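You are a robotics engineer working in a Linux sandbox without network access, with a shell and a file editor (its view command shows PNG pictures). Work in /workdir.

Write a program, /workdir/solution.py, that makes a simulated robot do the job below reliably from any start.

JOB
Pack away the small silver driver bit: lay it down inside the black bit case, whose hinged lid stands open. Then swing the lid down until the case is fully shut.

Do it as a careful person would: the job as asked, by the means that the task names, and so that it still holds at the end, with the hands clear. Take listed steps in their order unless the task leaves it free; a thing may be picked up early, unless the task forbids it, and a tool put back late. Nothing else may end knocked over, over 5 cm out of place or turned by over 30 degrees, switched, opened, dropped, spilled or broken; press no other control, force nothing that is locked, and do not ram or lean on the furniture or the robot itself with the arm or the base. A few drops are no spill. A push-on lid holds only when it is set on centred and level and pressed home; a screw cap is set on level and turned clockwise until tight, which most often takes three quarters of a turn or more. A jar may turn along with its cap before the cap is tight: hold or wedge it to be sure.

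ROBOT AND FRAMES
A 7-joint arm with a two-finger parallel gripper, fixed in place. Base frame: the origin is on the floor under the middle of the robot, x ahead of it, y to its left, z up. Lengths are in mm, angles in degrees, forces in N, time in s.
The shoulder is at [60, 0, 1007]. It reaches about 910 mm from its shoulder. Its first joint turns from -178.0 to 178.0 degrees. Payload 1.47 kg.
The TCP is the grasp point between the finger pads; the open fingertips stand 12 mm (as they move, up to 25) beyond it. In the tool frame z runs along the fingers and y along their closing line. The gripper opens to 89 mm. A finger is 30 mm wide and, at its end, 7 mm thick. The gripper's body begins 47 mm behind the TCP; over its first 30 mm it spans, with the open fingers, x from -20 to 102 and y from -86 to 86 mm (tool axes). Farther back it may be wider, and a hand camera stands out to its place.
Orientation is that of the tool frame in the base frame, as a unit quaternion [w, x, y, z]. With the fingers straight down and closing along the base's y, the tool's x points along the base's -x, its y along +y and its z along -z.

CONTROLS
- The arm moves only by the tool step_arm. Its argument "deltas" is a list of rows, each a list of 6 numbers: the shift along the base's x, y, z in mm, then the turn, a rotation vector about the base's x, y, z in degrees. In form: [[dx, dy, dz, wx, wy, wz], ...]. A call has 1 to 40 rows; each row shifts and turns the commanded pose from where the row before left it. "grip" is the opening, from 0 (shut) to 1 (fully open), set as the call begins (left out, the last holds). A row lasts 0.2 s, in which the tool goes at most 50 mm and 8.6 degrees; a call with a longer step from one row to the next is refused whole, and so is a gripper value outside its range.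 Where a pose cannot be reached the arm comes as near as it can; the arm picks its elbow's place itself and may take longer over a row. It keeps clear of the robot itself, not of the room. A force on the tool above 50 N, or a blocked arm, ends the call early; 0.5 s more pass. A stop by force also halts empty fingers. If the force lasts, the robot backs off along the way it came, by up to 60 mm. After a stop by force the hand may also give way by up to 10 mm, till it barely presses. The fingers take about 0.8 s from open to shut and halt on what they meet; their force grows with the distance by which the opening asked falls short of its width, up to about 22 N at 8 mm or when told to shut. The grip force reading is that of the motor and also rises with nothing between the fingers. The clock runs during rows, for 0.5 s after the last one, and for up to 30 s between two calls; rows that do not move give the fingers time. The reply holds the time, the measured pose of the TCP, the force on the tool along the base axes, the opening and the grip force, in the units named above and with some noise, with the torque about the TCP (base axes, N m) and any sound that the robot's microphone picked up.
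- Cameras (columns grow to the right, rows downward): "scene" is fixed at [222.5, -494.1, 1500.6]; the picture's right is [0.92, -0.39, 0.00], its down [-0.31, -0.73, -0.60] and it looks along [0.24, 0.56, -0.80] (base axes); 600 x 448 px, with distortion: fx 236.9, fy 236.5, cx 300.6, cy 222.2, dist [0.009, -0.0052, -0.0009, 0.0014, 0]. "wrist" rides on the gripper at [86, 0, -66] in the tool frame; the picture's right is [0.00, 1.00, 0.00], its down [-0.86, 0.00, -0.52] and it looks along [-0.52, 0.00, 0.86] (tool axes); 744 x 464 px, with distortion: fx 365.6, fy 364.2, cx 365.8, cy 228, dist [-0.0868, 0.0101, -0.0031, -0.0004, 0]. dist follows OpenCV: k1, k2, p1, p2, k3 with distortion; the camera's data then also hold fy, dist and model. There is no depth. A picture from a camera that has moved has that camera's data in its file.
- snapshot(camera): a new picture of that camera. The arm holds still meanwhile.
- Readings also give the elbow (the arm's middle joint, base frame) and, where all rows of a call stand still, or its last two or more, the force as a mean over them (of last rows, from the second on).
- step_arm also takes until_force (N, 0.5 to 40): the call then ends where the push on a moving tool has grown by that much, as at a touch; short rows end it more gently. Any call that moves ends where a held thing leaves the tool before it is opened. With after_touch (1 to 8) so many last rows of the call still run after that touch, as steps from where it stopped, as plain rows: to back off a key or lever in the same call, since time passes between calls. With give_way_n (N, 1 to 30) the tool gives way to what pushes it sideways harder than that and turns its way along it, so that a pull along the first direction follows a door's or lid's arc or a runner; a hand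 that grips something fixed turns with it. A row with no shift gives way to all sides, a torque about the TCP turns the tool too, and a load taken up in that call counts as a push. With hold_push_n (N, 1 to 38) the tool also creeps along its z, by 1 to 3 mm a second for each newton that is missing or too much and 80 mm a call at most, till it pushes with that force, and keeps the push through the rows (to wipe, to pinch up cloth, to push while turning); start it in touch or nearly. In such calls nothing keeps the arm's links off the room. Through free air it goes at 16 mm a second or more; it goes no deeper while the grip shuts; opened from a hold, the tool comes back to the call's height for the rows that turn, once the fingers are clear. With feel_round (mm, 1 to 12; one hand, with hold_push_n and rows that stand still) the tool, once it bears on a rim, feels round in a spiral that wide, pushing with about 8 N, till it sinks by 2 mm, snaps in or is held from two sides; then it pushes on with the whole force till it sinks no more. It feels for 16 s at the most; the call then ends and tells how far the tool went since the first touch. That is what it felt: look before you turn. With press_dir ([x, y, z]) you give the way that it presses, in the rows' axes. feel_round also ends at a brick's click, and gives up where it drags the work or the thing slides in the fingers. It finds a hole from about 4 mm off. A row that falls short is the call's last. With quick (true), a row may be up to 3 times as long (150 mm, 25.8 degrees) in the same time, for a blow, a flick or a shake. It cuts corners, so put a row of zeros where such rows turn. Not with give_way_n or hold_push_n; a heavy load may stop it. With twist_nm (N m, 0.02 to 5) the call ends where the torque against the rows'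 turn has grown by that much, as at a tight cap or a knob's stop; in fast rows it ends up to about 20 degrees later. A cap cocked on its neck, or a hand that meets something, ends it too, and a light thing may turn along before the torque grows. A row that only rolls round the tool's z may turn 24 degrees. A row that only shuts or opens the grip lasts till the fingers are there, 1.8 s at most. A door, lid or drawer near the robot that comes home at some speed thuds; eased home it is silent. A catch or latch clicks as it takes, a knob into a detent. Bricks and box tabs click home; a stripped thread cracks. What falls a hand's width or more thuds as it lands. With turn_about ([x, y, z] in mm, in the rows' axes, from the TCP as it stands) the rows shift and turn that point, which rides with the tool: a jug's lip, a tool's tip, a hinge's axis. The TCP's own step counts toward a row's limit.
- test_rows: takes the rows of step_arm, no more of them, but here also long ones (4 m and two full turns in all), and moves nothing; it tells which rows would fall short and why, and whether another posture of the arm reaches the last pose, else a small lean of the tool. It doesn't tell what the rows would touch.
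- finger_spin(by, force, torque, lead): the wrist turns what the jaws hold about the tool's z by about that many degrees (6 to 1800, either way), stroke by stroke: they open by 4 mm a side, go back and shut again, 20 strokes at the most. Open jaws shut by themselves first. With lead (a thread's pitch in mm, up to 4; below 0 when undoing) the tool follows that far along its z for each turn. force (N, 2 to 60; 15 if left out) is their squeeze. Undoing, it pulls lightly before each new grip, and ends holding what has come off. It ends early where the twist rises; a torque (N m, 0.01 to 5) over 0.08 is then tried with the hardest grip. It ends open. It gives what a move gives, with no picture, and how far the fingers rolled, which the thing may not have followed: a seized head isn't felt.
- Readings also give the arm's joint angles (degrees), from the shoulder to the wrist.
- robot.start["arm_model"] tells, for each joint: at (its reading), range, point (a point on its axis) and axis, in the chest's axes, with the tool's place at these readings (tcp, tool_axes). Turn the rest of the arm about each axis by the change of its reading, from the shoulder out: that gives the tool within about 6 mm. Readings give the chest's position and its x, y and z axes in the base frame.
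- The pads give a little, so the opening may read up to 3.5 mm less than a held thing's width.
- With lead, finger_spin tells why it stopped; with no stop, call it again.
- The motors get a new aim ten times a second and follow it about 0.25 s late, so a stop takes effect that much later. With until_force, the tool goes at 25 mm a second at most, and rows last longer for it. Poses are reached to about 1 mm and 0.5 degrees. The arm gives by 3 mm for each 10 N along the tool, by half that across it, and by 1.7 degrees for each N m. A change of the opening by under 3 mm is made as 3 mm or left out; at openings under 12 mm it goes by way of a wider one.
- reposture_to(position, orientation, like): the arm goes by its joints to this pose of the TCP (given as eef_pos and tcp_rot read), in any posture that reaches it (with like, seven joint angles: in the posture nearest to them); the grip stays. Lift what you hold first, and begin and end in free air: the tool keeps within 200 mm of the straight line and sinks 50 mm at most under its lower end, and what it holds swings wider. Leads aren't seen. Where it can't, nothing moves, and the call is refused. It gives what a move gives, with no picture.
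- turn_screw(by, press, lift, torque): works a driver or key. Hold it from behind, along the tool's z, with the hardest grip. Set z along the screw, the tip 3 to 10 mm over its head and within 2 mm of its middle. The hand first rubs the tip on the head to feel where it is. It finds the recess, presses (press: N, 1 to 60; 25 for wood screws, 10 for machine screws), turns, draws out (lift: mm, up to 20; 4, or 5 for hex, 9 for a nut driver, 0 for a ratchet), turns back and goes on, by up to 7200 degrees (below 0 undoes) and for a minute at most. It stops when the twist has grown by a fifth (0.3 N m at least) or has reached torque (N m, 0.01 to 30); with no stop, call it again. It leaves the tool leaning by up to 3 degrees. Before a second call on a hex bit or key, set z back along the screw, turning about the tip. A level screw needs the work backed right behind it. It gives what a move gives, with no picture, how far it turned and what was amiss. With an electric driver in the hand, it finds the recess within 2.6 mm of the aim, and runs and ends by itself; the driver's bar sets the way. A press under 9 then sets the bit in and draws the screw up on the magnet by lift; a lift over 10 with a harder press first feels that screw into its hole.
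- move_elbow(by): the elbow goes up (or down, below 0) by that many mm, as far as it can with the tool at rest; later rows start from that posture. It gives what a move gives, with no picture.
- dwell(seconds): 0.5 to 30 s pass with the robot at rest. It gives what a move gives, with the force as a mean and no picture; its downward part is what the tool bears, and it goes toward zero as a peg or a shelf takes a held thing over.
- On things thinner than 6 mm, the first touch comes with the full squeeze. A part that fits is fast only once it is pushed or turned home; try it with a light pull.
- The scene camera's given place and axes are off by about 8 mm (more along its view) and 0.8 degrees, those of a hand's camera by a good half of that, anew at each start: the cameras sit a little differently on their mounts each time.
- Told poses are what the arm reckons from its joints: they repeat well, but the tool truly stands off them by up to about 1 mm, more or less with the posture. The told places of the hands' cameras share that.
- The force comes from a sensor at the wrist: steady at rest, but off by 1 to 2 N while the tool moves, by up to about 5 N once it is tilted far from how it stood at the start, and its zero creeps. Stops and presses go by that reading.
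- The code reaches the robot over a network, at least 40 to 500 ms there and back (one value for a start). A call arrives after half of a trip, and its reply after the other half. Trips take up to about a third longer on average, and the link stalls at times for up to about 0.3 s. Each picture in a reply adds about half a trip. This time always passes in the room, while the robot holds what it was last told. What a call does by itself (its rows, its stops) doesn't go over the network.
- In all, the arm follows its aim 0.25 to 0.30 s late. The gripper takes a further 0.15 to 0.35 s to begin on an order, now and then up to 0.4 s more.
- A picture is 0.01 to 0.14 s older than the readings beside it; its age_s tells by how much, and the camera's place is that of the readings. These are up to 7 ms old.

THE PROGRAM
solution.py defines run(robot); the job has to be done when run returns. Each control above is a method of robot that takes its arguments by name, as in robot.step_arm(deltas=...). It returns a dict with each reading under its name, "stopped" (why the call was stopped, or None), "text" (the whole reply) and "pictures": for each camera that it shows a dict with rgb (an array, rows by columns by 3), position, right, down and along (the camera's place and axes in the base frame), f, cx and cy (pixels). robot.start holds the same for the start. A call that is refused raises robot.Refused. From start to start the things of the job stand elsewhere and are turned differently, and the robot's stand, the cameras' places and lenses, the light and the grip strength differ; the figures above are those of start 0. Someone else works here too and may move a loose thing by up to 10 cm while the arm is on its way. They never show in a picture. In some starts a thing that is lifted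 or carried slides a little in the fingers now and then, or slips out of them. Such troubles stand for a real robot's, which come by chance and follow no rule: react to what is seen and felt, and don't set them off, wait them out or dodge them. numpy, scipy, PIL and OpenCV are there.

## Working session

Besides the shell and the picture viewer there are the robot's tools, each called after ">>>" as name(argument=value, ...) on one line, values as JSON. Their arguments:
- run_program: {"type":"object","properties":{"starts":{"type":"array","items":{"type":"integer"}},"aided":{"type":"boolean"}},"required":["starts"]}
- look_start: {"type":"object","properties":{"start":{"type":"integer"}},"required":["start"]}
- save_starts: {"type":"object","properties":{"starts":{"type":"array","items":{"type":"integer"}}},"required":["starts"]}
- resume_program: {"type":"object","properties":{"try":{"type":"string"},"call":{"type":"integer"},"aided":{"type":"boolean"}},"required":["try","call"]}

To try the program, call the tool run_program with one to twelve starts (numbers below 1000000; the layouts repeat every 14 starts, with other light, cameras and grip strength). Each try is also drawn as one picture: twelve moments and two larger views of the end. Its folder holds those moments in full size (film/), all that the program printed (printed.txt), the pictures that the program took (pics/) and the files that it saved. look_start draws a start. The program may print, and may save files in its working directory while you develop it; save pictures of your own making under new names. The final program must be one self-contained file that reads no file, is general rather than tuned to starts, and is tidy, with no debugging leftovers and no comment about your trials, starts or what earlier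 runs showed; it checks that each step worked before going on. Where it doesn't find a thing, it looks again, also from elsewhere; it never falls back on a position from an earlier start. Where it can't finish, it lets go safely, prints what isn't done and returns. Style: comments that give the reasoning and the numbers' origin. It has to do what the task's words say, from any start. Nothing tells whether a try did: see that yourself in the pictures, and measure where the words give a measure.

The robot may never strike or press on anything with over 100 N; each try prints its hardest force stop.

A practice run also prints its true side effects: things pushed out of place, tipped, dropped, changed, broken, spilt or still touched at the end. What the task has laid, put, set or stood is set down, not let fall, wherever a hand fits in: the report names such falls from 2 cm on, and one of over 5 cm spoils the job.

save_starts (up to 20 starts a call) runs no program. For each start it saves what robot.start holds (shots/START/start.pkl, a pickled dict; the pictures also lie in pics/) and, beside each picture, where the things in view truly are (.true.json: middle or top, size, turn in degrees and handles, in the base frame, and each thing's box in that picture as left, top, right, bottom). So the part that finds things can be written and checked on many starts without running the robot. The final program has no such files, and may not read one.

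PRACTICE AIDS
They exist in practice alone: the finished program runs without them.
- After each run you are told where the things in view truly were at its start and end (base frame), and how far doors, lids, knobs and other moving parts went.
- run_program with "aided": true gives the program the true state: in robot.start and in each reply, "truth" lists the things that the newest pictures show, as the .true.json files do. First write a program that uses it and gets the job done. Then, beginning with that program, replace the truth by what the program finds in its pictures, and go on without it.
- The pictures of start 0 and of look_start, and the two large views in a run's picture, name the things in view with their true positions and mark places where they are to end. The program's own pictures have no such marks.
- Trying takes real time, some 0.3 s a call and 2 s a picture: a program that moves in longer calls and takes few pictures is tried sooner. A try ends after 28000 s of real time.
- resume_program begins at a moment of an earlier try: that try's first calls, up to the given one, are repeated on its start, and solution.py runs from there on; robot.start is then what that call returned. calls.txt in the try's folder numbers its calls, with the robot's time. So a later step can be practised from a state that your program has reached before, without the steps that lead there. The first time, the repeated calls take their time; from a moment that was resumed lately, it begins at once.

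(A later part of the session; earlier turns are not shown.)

>>> run_program(starts=[1402,28003,73504,140005,266006,333207,420008,574010,686009,770000])

```text
start 1402: the program ran to its end; ended at 160 s after 61 calls; force stops 0; side effects: none; picture: runs/033_start1402/film.png
truly, at the start (base frame, mm): driver bit middle [330.0, -483.0, 918.0], turned 98.0 degrees; bit case top [530.0, -361.0, 919.0], turned -40.0 degrees; bit case lid middle [567.0, -317.0, 1016.0], turned to 90.1 degrees (shut 0.0, open 105.0)
truly, at the end (base frame, mm): bit case lid middle [530.0, -361.0, 972.0], turned to -0.0 degrees (shut 0.0, open 105.0); pack five release button middle [366.0, -562.0, 982.0], slid to -0.0 (shut 0.0, open 4.0); bit case middle [531.0, -361.0, 940.0], turned -40.0 degrees; spray trigger middle [203.0, -660.0, 1155.0], turned to -0.0 degrees (shut 0.0, open 20.0); battery pack middle [326.0, -596.0, 990.0], turned -140.0 degrees; pack four release button middle [357.0, -558.0, 948.0], slid to -0.0 (shut 0.0, open 4.0); battery pack middle [322.0, -598.0, 940.0], turned -131.0 degrees; battery charger middle [527.0, -590.0, 944.0], turned -135.0 degrees
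truly, parts that move: bit case lid turns from 0 (shut) to 105 (open) degrees: 90.1 at the start, -0 to 90.1 on the way, -0 at the end; pack five release button slides from 0 (shut) to 4 (open) mm: -0 at the start, -0 to -0 on the way, -0 at the end; pack four release button slides from 0 (shut) to 4 (open) mm: -0 at the start, -0 to -0 on the way, -0 at the end; spray trigger turns from 0 (shut) to 20 (open) degrees: -0 at the start, -0 to -0 on the way, -0 at the end; router switch slides from 0 (shut) to 12 (open) mm: 0 at the start, 0 to 0 on the way, 0 at the end; pack one release button slides from 0 (shut) to 4 (open) mm: -0 at the start, -0 to -0 on the way, -0 at the end; fixings box latch turns from 0 (shut) to 100 (open) degrees: 0 at the start, 0 to 0 on the way, 0 at the end
The bit lies in the case and the lid is shut.

start 28003: the program ran to its end; ended at 159 s after 61 calls; force stops 0; side effects: none; picture: runs/033_start28003/film.png
truly, at the start (base frame, mm): driver bit middle [361.0, -375.0, 918.0], turned 103.0 degrees; bit case top [513.0, -309.0, 919.0], turned -77.0 degrees; bit case lid middle [568.0, -296.0, 1016.0], turned to 90.1 degrees (shut 0.0, open 105.0); spray trigger middle [203.0, -589.0, 1155.0], turned to -0.0 degrees (shut 0.0, open 20.0); pack five release button middle [366.0, -492.0, 982.0], slid to -0.0 (shut 0.0, open 4.0); battery pack middle [326.0, -526.0, 990.0], turned -140.0 degrees; pack four release button middle [357.0, -487.0, 948.0], slid to -0.0 (shut 0.0, open 4.0); battery pack middle [322.0, -527.0, 940.0], turned -131.0 degrees; bit case middle [513.0, -309.0, 940.0], turned -77.0 degrees; spray bottle middle [175.0, -617.0, 1062.0], turned -135.0 degrees
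truly, at the end (base frame, mm): bit case lid middle [512.0, -309.0, 972.0], turned to -0.0 degrees (shut 0.0, open 105.0); pack five release button middle [366.0, -492.0, 982.0], slid to -0.0 (shut 0.0, open 4.0); spray trigger middle [203.0, -589.0, 1155.0], turned to -0.0 degrees (shut 0.0, open 20.0); battery pack middle [326.0, -526.0, 990.0], turned -140.0 degrees; bit case middle [513.0, -309.0, 940.0], turned -77.0 degrees; pack four release button middle [357.0, -487.0, 948.0], slid to -0.0 (shut 0.0, open 4.0); battery pack middle [322.0, -527.0, 940.0], turned -131.0 degrees; battery charger middle [527.0, -519.0, 944.0], turned -135.0 degrees
truly, parts that move: bit case lid turns from 0 (shut) to 105 (open) degrees: 90.1 at the start, -0 to 90.1 on the way, -0 at the end; spray trigger turns from 0 (shut) to 20 (open) degrees: -0 at the start, -0 to -0 on the way, -0 at the end; pack five release button slides from 0 (shut) to 4 (open) mm: -0 at the start, -0 to -0 on the way, -0 at the end; pack four release button slides from 0 (shut) to 4 (open) mm: -0 at the start, -0 to -0 on the way, -0 at the end; router switch slides from 0 (shut) to 12 (open) mm: 0 at the start, 0 to 0 on the way, 0 at the end; router bit turns from 0 (shut) to 360 (open) degrees: 0 at the start, 0 to 0 on the way, 0 at the end; pack one release button slides from 0 (shut) to 4 (open) mm: -0 at the start, -0 to -0 on the way, -0 at the end; fixings box latch turns from 0 (shut) to 100 (open) degrees: 0 at the start, 0 to 0 on the way, 0 at the end
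The bit lies in the case and the lid is shut.

start 73504: the program ran to its end; ended at 177 s after 60 calls; force stops 0; side effects: none; picture: runs/033_start73504/film.png
truly, at the start (base frame, mm): driver bit middle [481.0, -526.0, 918.0], turned 34.0 degrees; bit case top [521.0, -337.0, 919.0], turned -135.0 degrees; bit case lid middle [561.0, -378.0, 1016.0], turned to 90.1 degrees (shut 0.0, open 105.0); bit case middle [521.0, -337.0, 940.0], turned -135.0 degrees; pack five release button middle [402.0, -527.0, 982.0], slid to -0.0 (shut 0.0, open 4.0); timber wedge middle [741.0, -235.0, 944.0], turned -131.0 degrees; pack four release button middle [392.0, -522.0, 948.0], slid to -0.0 (shut 0.0, open 4.0); battery pack middle [361.0, -561.0, 990.0], turned -140.0 degrees
truly, at the end (base frame, mm): bit case lid middle [521.0, -337.0, 972.0], turned to -0.0 degrees (shut 0.0, open 105.0); pack five release button middle [402.0, -527.0, 982.0], slid to -0.0 (shut 0.0, open 4.0); battery pack middle [361.0, -561.0, 990.0], turned -140.0 degrees; bit case middle [522.0, -337.0, 940.0], turned -135.0 degrees; pack four release button middle [392.0, -522.0, 948.0], slid to -0.0 (shut 0.0, open 4.0); battery pack middle [357.0, -562.0, 940.0], turned -131.0 degrees; battery charger middle [563.0, -554.0, 944.0], turned -135.0 degrees
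truly, parts that move: bit case lid turns from 0 (shut) to 105 (open) degrees: 90.1 at the start, -0 to 90.1 on the way, -0 at the end; pack five release button slides from 0 (shut) to 4 (open) mm: -0 at the start, -0 to -0 on the way, -0 at the end; pack four release button slides from 0 (shut) to 4 (open) mm: -0 at the start, -0 to -0 on the way, -0 at the end; spray trigger turns from 0 (shut) to 20 (open) degrees: -0 at the start, -0 to -0 on the way, -0 at the end; router bit turns from 0 (shut) to 360 (open) degrees: 0 at the start, 0 to 0 on the way, 0 at the end; router switch slides from 0 (shut) to 12 (open) mm: 0 at the start, 0 to 0 on the way, 0 at the end; pack one release button slides from 0 (shut) to 4 (open) mm: -0 at the start, -0 to -0 on the way, -0 at the end
The bit lies in the case and the lid is shut.

start 140005: the program ran to its end; ended at 152 s after 60 calls; force stops 0; side effects: none; picture: runs/033_start140005/film.png
truly, at the start (base frame, mm): driver bit middle [468.0, -451.0, 918.0], turned 156.0 degrees; bit case top [523.0, -293.0, 919.0], turned -69.0 degrees; bit case lid middle [575.0, -273.0, 1016.0], turned to 90.1 degrees (shut 0.0, open 105.0); bit case middle [523.0, -293.0, 940.0], turned -69.0 degrees; pack five release button middle [366.0, -492.0, 982.0], slid to -0.0 (shut 0.0, open 4.0); battery pack middle [326.0, -526.0, 990.0], turned -140.0 degrees; pack four release button middle [357.0, -487.0, 948.0], slid to -0.0 (shut 0.0, open 4.0); battery pack middle [322.0, -527.0, 940.0], turned -131.0 degrees
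truly, at the end (base frame, mm): bit case lid middle [522.0, -294.0, 972.0], turned to -0.0 degrees (shut 0.0, open 105.0); pack five release button middle [366.0, -492.0, 982.0], slid to -0.0 (shut 0.0, open 4.0); bit case middle [523.0, -294.0, 940.0], turned -69.0 degrees; battery pack middle [326.0, -526.0, 990.0], turned -140.0 degrees; pack four release button middle [357.0, -487.0, 948.0], slid to -0.0 (shut 0.0, open 4.0); battery pack middle [322.0, -527.0, 940.0], turned -131.0 degrees; battery charger middle [527.0, -519.0, 944.0], turned -135.0 degrees
truly, parts that move: bit case lid turns from 0 (shut) to 105 (open) degrees: 90.1 at the start, -0 to 90.1 on the way, -0 at the end; pack five release button slides from 0 (shut) to 4 (open) mm: -0 at the start, -0 to -0 on the way, -0 at the end; pack four release button slides from 0 (shut) to 4 (open) mm: -0 at the start, -0 to -0 on the way, -0 at the end; router bit turns from 0 (shut) to 360 (open) degrees: 0 at the start, 0 to 0 on the way, 0 at the end; spray trigger turns from 0 (shut) to 20 (open) degrees: -0 at the start, -0 to -0 on the way, -0 at the end; pack one release button slides from 0 (shut) to 4 (open) mm: -0 at the start, -0 to -0 on the way, -0 at the end; router switch slides from 0 (shut) to 12 (open) mm: 0 at the start, 0 to 0 on the way, 0 at the end; fixings box latch turns from 0 (shut) to 100 (open) degrees: 0 at the start, 0 to 0 on the way, 0 at the end
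The bit lies in the case and the lid is shut.

start 266006: the program ran to its end; ended at 160 s after 60 calls; force stops 0; side effects: none; picture: runs/033_start266006/film.png
truly, at the start (base frame, mm): driver bit middle [403.0, -397.0, 918.0], turned 44.0 degrees; bit case top [563.0, -314.0, 919.0], turned -121.0 degrees; bit case lid middle [611.0, -343.0, 1016.0], turned to 90.0 degrees (shut 0.0, open 105.0); spray trigger middle [274.0, -589.0, 1155.0], turned to -0.0 degrees (shut 0.0, open 20.0); spray bottle middle [246.0, -617.0, 1062.0], turned -135.0 degrees; battery pack middle [396.0, -526.0, 990.0], turned -140.0 degrees; pack four release button middle [427.0, -487.0, 948.0], slid to -0.0 (shut 0.0, open 4.0); battery pack middle [392.0, -527.0, 940.0], turned -131.0 degrees
truly, at the end (base frame, mm): bit case lid middle [562.0, -314.0, 972.0], turned to -0.0 degrees (shut 0.0, open 105.0); spray trigger middle [274.0, -589.0, 1155.0], turned to -0.0 degrees (shut 0.0, open 20.0); pack five release button middle [437.0, -492.0, 982.0], slid to -0.0 (shut 0.0, open 4.0); battery pack middle [396.0, -526.0, 990.0], turned -140.0 degrees; pack four release button middle [427.0, -487.0, 948.0], slid to -0.0 (shut 0.0, open 4.0); bit case middle [563.0, -314.0, 940.0], turned -121.0 degrees; battery pack middle [392.0, -527.0, 940.0], turned -131.0 degrees; battery charger middle [598.0, -519.0, 944.0], turned -135.0 degrees; spray bottle middle [246.0, -617.0, 1062.0], turned -135.0 degrees
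truly, parts that move: bit case lid turns from 0 (shut) to 105 (open) degrees: 90 at the start, -0 to 90 on the way, -0 at the end; spray trigger turns from 0 (shut) to 20 (open) degrees: -0 at the start, -0 to -0 on the way, -0 at the end; pack four release button slides from 0 (shut) to 4 (open) mm: -0 at the start, -0 to -0 on the way, -0 at the end; pack five release button slides from 0 (shut) to 4 (open) mm: -0 at the start, -0 to -0 on the way, -0 at the end; pack one release button slides from 0 (shut) to 4 (open) mm: -0 at the start, -0 to -0 on the way, -0 at the end; router switch slides from 0 (shut) to 12 (open) mm: 0 at the start, 0 to 0 on the way, 0 at the end
The bit lies in the case and the lid is shut.

start 333207: the program ran to its end; ended at 169 s after 61 calls; force stops 0; side effects: none; picture: runs/033_start333207/film.png
truly, at the start (base frame, mm): driver bit middle [434.0, -377.0, 918.0], turned -133.0 degrees; bit case top [603.0, -384.0, 919.0], turned 131.0 degrees; bit case lid middle [561.0, -421.0, 1016.0], turned to 90.1 degrees (shut 0.0, open 105.0); timber wedge middle [705.0, -200.0, 944.0], turned -131.0 degrees
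truly, at the end (base frame, mm): bit case lid middle [604.0, -383.0, 972.0], turned to -0.0 degrees (shut 0.0, open 105.0); pack five release button middle [366.0, -492.0, 982.0], slid to -0.0 (shut 0.0, open 4.0); battery pack middle [326.0, -526.0, 990.0], turned -140.0 degrees; pack four release button middle [357.0, -487.0, 948.0], slid to -0.0 (shut 0.0, open 4.0); battery pack middle [322.0, -527.0, 940.0], turned -131.0 degrees; bit case middle [603.0, -384.0, 940.0], turned 131.0 degrees; battery charger middle [527.0, -519.0, 944.0], turned -135.0 degrees; spray bottle middle [175.0, -617.0, 1062.0], turned -135.0 degrees
truly, parts that move: bit case lid turns from 0 (shut) to 105 (open) degrees: 90.1 at the start, -0 to 90.1 on the way, -0 at the end; pack five release button slides from 0 (shut) to 4 (open) mm: -0 at the start, -0 to -0 on the way, -0 at the end; pack four release button slides from 0 (shut) to 4 (open) mm: -0 at the start, -0 to -0 on the way, -0 at the end; spray trigger turns from 0 (shut) to 20 (open) degrees: -0 at the start, -0 to -0 on the way, -0 at the end
The bit lies in the case and the lid is shut.

start 420008: the program ran to its end; ended at 176 s after 61 calls; force stops 0; side effects: none; picture: runs/033_start420008/film.png
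truly, at the start (base frame, mm): driver bit middle [621.0, -190.0, 918.0], turned -165.0 degrees; bit case top [671.0, 40.0, 919.0], turned 91.0 degrees; bit case lid middle [614.0, 38.0, 1016.0], turned to 90.1 degrees (shut 0.0, open 105.0); spray trigger middle [660.0, -323.0, 1155.0], turned to -0.0 degrees (shut 0.0, open 20.0); battery pack middle [702.0, -192.0, 990.0], turned -95.0 degrees; pack five release button middle [707.0, -139.0, 982.0], slid to -0.0 (shut 0.0, open 4.0); pack four release button middle [696.0, -142.0, 948.0], slid to -0.0 (shut 0.0, open 4.0); spray bottle middle [660.0, -362.0, 1062.0], turned -90.0 degrees
truly, at the end (base frame, mm): bit case lid middle [672.0, 40.0, 972.0], turned to -0.0 degrees (shut 0.0, open 105.0); spray trigger middle [660.0, -323.0, 1155.0], turned to -0.0 degrees (shut 0.0, open 20.0); pack five release button middle [707.0, -139.0, 982.0], slid to -0.0 (shut 0.0, open 4.0); battery pack middle [702.0, -192.0, 990.0], turned -95.0 degrees; pack four release button middle [696.0, -142.0, 948.0], slid to -0.0 (shut 0.0, open 4.0); bit case middle [671.0, 40.0, 940.0], turned 91.0 degrees; battery pack middle [700.0, -195.0, 940.0], turned -86.0 degrees; spray bottle middle [660.0, -362.0, 1062.0], turned -90.0 degrees
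truly, parts that move: bit case lid turns from 0 (shut) to 105 (open) degrees: 90.1 at the start, -0 to 90.1 on the way, -0 at the end; spray trigger turns from 0 (shut) to 20 (open) degrees: -0 at the start, -0 to -0 on the way, -0 at the end; pack five release button slides from 0 (shut) to 4 (open) mm: -0 at the start, -0 to -0 on the way, -0 at the end; pack four release button slides from 0 (shut) to 4 (open) mm: -0 at the start, -0 to -0 on the way, -0 at the end; router bit turns from 0 (shut) to 360 (open) degrees: 0 at the start, 0 to 0 on the way, 0 at the end; router switch slides from 0 (shut) to 12 (open) mm: 0 at the start, 0 to 0 on the way, 0 at the end; pack one release button slides from 0 (shut) to 4 (open) mm: -0 at the start, -0 to -0 on the way, -0 at the end
The bit lies in the case and the lid is shut.

start 574010: the program ran to its end; ended at 177 s after 60 calls; force stops 0; side effects: none; picture: runs/033_start574010/film.png
truly, at the start (base frame, mm): driver bit middle [453.0, -427.0, 918.0], turned 105.0 degrees; bit case lid middle [543.0, -410.0, 1016.0], turned to 90.1 degrees (shut 0.0, open 105.0); spray trigger middle [238.0, -625.0, 1155.0], turned to -0.0 degrees (shut 0.0, open 20.0); battery pack middle [361.0, -561.0, 990.0], turned -140.0 degrees; spray bottle middle [211.0, -652.0, 1062.0], turned -135.0 degrees; pack five release button middle [402.0, -527.0, 982.0], slid to -0.0 (shut 0.0, open 4.0)
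truly, at the end (base frame, mm): bit case lid middle [585.0, -370.0, 972.0], turned to -0.0 degrees (shut 0.0, open 105.0); pack five release button middle [402.0, -527.0, 982.0], slid to -0.0 (shut 0.0, open 4.0); spray trigger middle [238.0, -625.0, 1155.0], turned to -0.0 degrees (shut 0.0, open 20.0); battery pack middle [361.0, -561.0, 990.0], turned -140.0 degrees; pack four release button middle [392.0, -522.0, 948.0], slid to -0.0 (shut 0.0, open 4.0); bit case middle [584.0, -370.0, 940.0], turned 134.0 degrees; battery pack middle [357.0, -562.0, 940.0], turned -131.0 degrees; battery charger middle [563.0, -554.0, 944.0], turned -135.0 degrees
truly, parts that move: bit case lid turns from 0 (shut) to 105 (open) degrees: 90.1 at the start, -0 to 90.2 on the way, -0 at the end; spray trigger turns from 0 (shut) to 20 (open) degrees: -0 at the start, -0 to -0 on the way, -0 at the end; pack five release button slides from 0 (shut) to 4 (open) mm: -0 at the start, -0 to -0 on the way, -0 at the end; pack four release button slides from 0 (shut) to 4 (open) mm: -0 at the start, -0 to -0 on the way, -0 at the end; router switch slides from 0 (shut) to 12 (open) mm: 0 at the start, 0 to 0 on the way, 0 at the end; pack one release button slides from 0 (shut) to 4 (open) mm: -0 at the start, -0 to -0 on the way, -0 at the end
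The bit lies in the case and the lid is shut.

start 686009: the program ran to its end; ended at 183 s after 60 calls; force stops 0; side effects: none; picture: runs/033_start686009/film.png
truly, at the start (base frame, mm): driver bit middle [407.0, -512.0, 918.0], turned -78.0 degrees; bit case top [492.0, -385.0, 919.0], turned -121.0 degrees; bit case lid middle [540.0, -414.0, 1016.0], turned to 90.0 degrees (shut 0.0, open 105.0)
truly, at the end (base frame, mm): bit case lid middle [492.0, -385.0, 972.0], turned to -0.0 degrees (shut 0.0, open 105.0); spray trigger middle [203.0, -660.0, 1155.0], turned to -0.0 degrees (shut 0.0, open 20.0); pack five release button middle [366.0, -562.0, 982.0], slid to -0.0 (shut 0.0, open 4.0); battery pack middle [326.0, -596.0, 990.0], turned -140.0 degrees; bit case middle [492.0, -385.0, 940.0], turned -121.0 degrees; pack four release button middle [357.0, -558.0, 948.0], slid to -0.0 (shut 0.0, open 4.0); battery pack middle [322.0, -598.0, 940.0], turned -131.0 degrees; battery charger middle [527.0, -590.0, 944.0], turned -135.0 degrees
truly, parts that move: bit case lid turns from 0 (shut) to 105 (open) degrees: 90 at the start, -0 to 90 on the way, -0 at the end; pack five release button slides from 0 (shut) to 4 (open) mm: -0 at the start, -0 to -0 on the way, -0 at the end; pack four release button slides from 0 (shut) to 4 (open) mm: -0 at the start, -0 to -0 on the way, -0 at the end; spray trigger turns from 0 (shut) to 20 (open) degrees: -0 at the start, -0 to -0 on the way, -0 at the end; router switch slides from 0 (shut) to 12 (open) mm: 0 at the start, 0 to 0 on the way, 0 at the end; pack one release button slides from 0 (shut) to 4 (open) mm: -0 at the start, -0 to -0 on the way, -0 at the end
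The bit lies in the case and the lid is shut.

start 770000: the program ran to its end; ended at 173 s after 60 calls; force stops 0; side effects: none; picture: runs/033_start770000/film.png
truly, at the start (base frame, mm): driver bit middle [582.0, -453.0, 918.0], turned 85.0 degrees; bit case top [490.0, -371.0, 919.0], turned 37.0 degrees; bit case lid middle [456.0, -326.0, 1016.0], turned to 90.1 degrees (shut 0.0, open 105.0); spray trigger middle [167.0, -625.0, 1155.0], turned to -0.0 degrees (shut 0.0, open 20.0)
truly, at the end (base frame, mm): bit case lid middle [491.0, -372.0, 972.0], turned to -0.0 degrees (shut 0.0, open 105.0); pack five release button middle [331.0, -527.0, 982.0], slid to -0.0 (shut 0.0, open 4.0); spray trigger middle [167.0, -625.0, 1155.0], turned to -0.0 degrees (shut 0.0, open 20.0); battery pack middle [290.0, -561.0, 990.0], turned -140.0 degrees; pack four release button middle [321.0, -522.0, 948.0], slid to -0.0 (shut 0.0, open 4.0); bit case middle [491.0, -371.0, 940.0], turned 37.0 degrees; battery pack middle [286.0, -562.0, 940.0], turned -131.0 degrees; battery charger middle [492.0, -554.0, 944.0], turned -135.0 degrees
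truly, parts that move: bit case lid turns from 0 (shut) to 105 (open) degrees: 90.1 at the start, -0 to 90.1 on the way, -0 at the end; spray trigger turns from 0 (shut) to 20 (open) degrees: -0 at the start, -0 to -0 on the way, -0 at the end; pack five release button slides from 0 (shut) to 4 (open) mm: -0 at the start, -0 to -0 on the way, -0 at the end; pack four release button slides from 0 (shut) to 4 (open) mm: -0 at the start, -0 to -0 on the way, -0 at the end; router switch slides from 0 (shut) to 12 (open) mm: 0 at the start, 0 to 0 on the way, 0 at the end; router bit turns from 0 (shut) to 360 (open) degrees: 0 at the start, 0 to 0 on the way, 0 at the end; pack one release button slides from 0 (shut) to 4 (open) mm: -0 at the start, -0 to -0 on the way, -0 at the end
The bit lies in the case and the lid is shut.
```

View /tmp/s33.png

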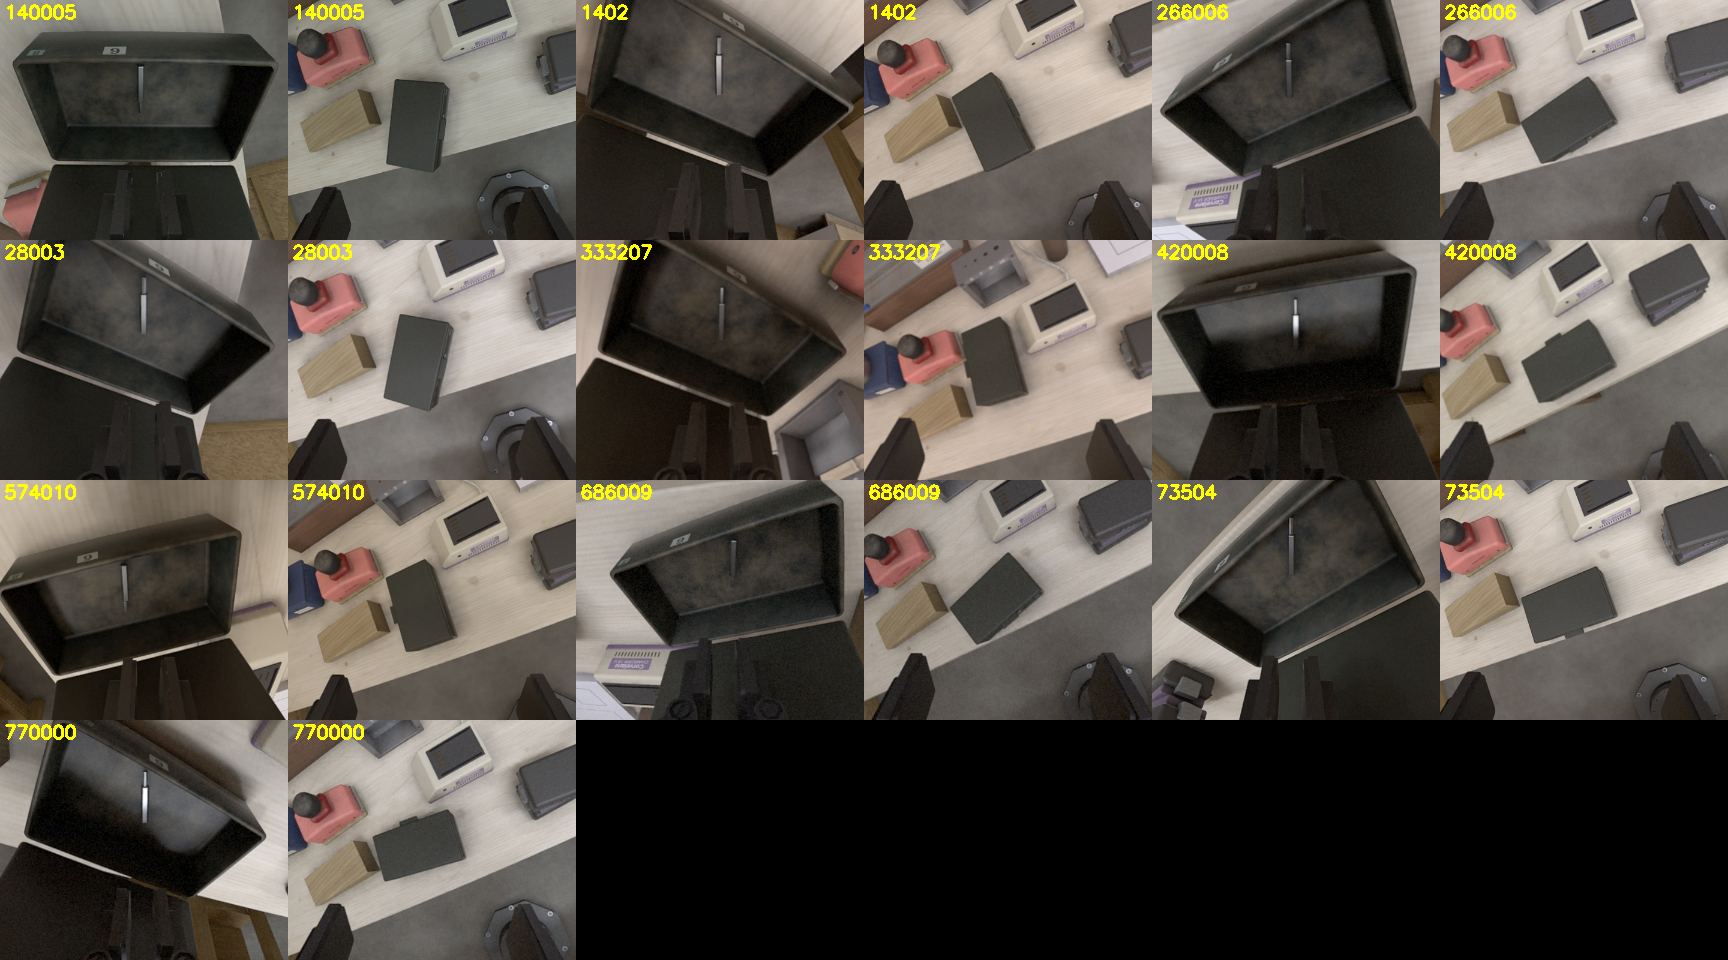

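View /workdir/runs/033_start770000/film.png

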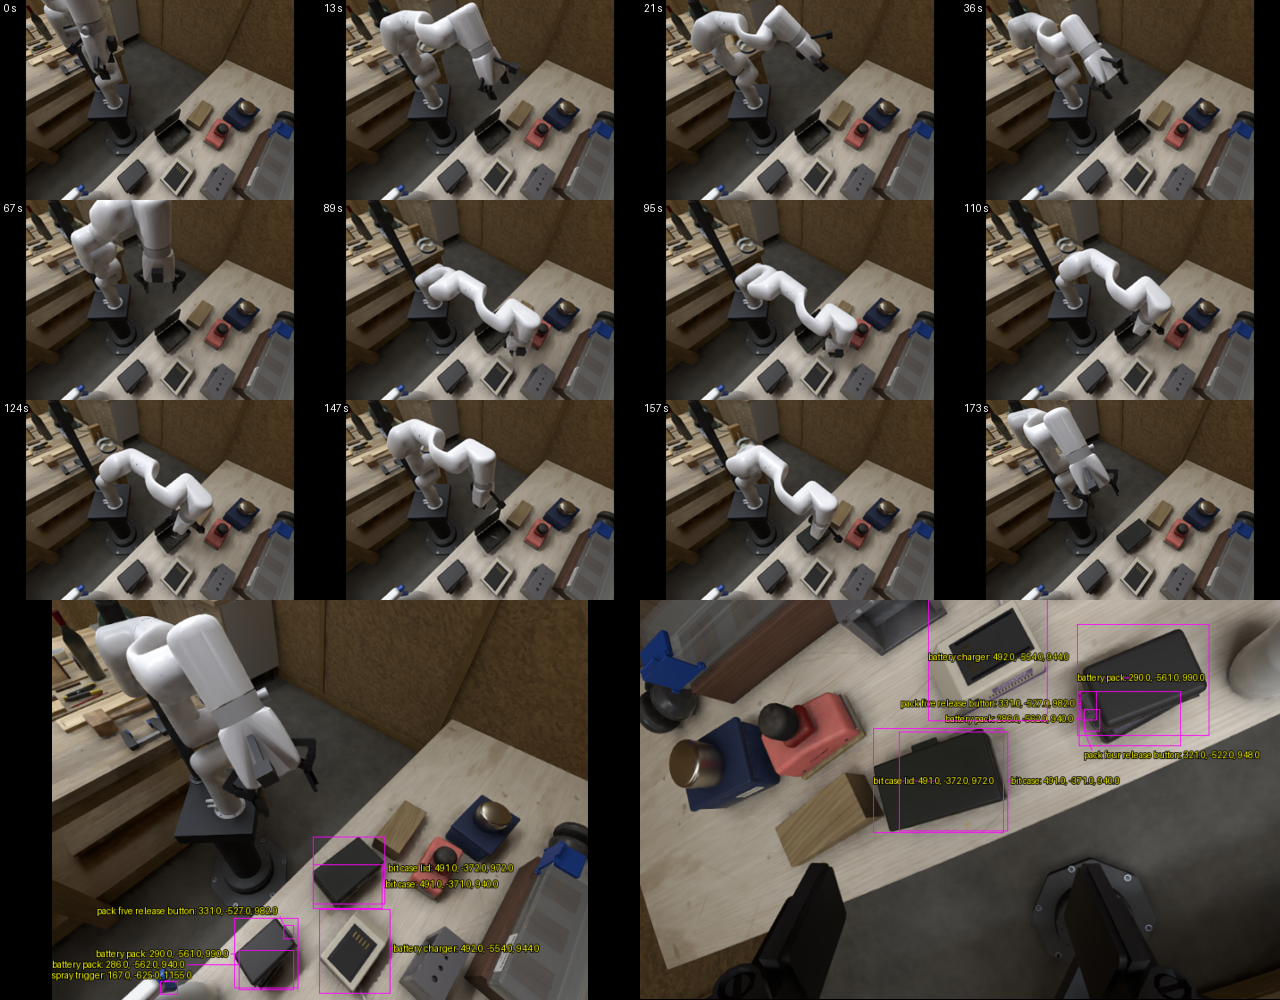

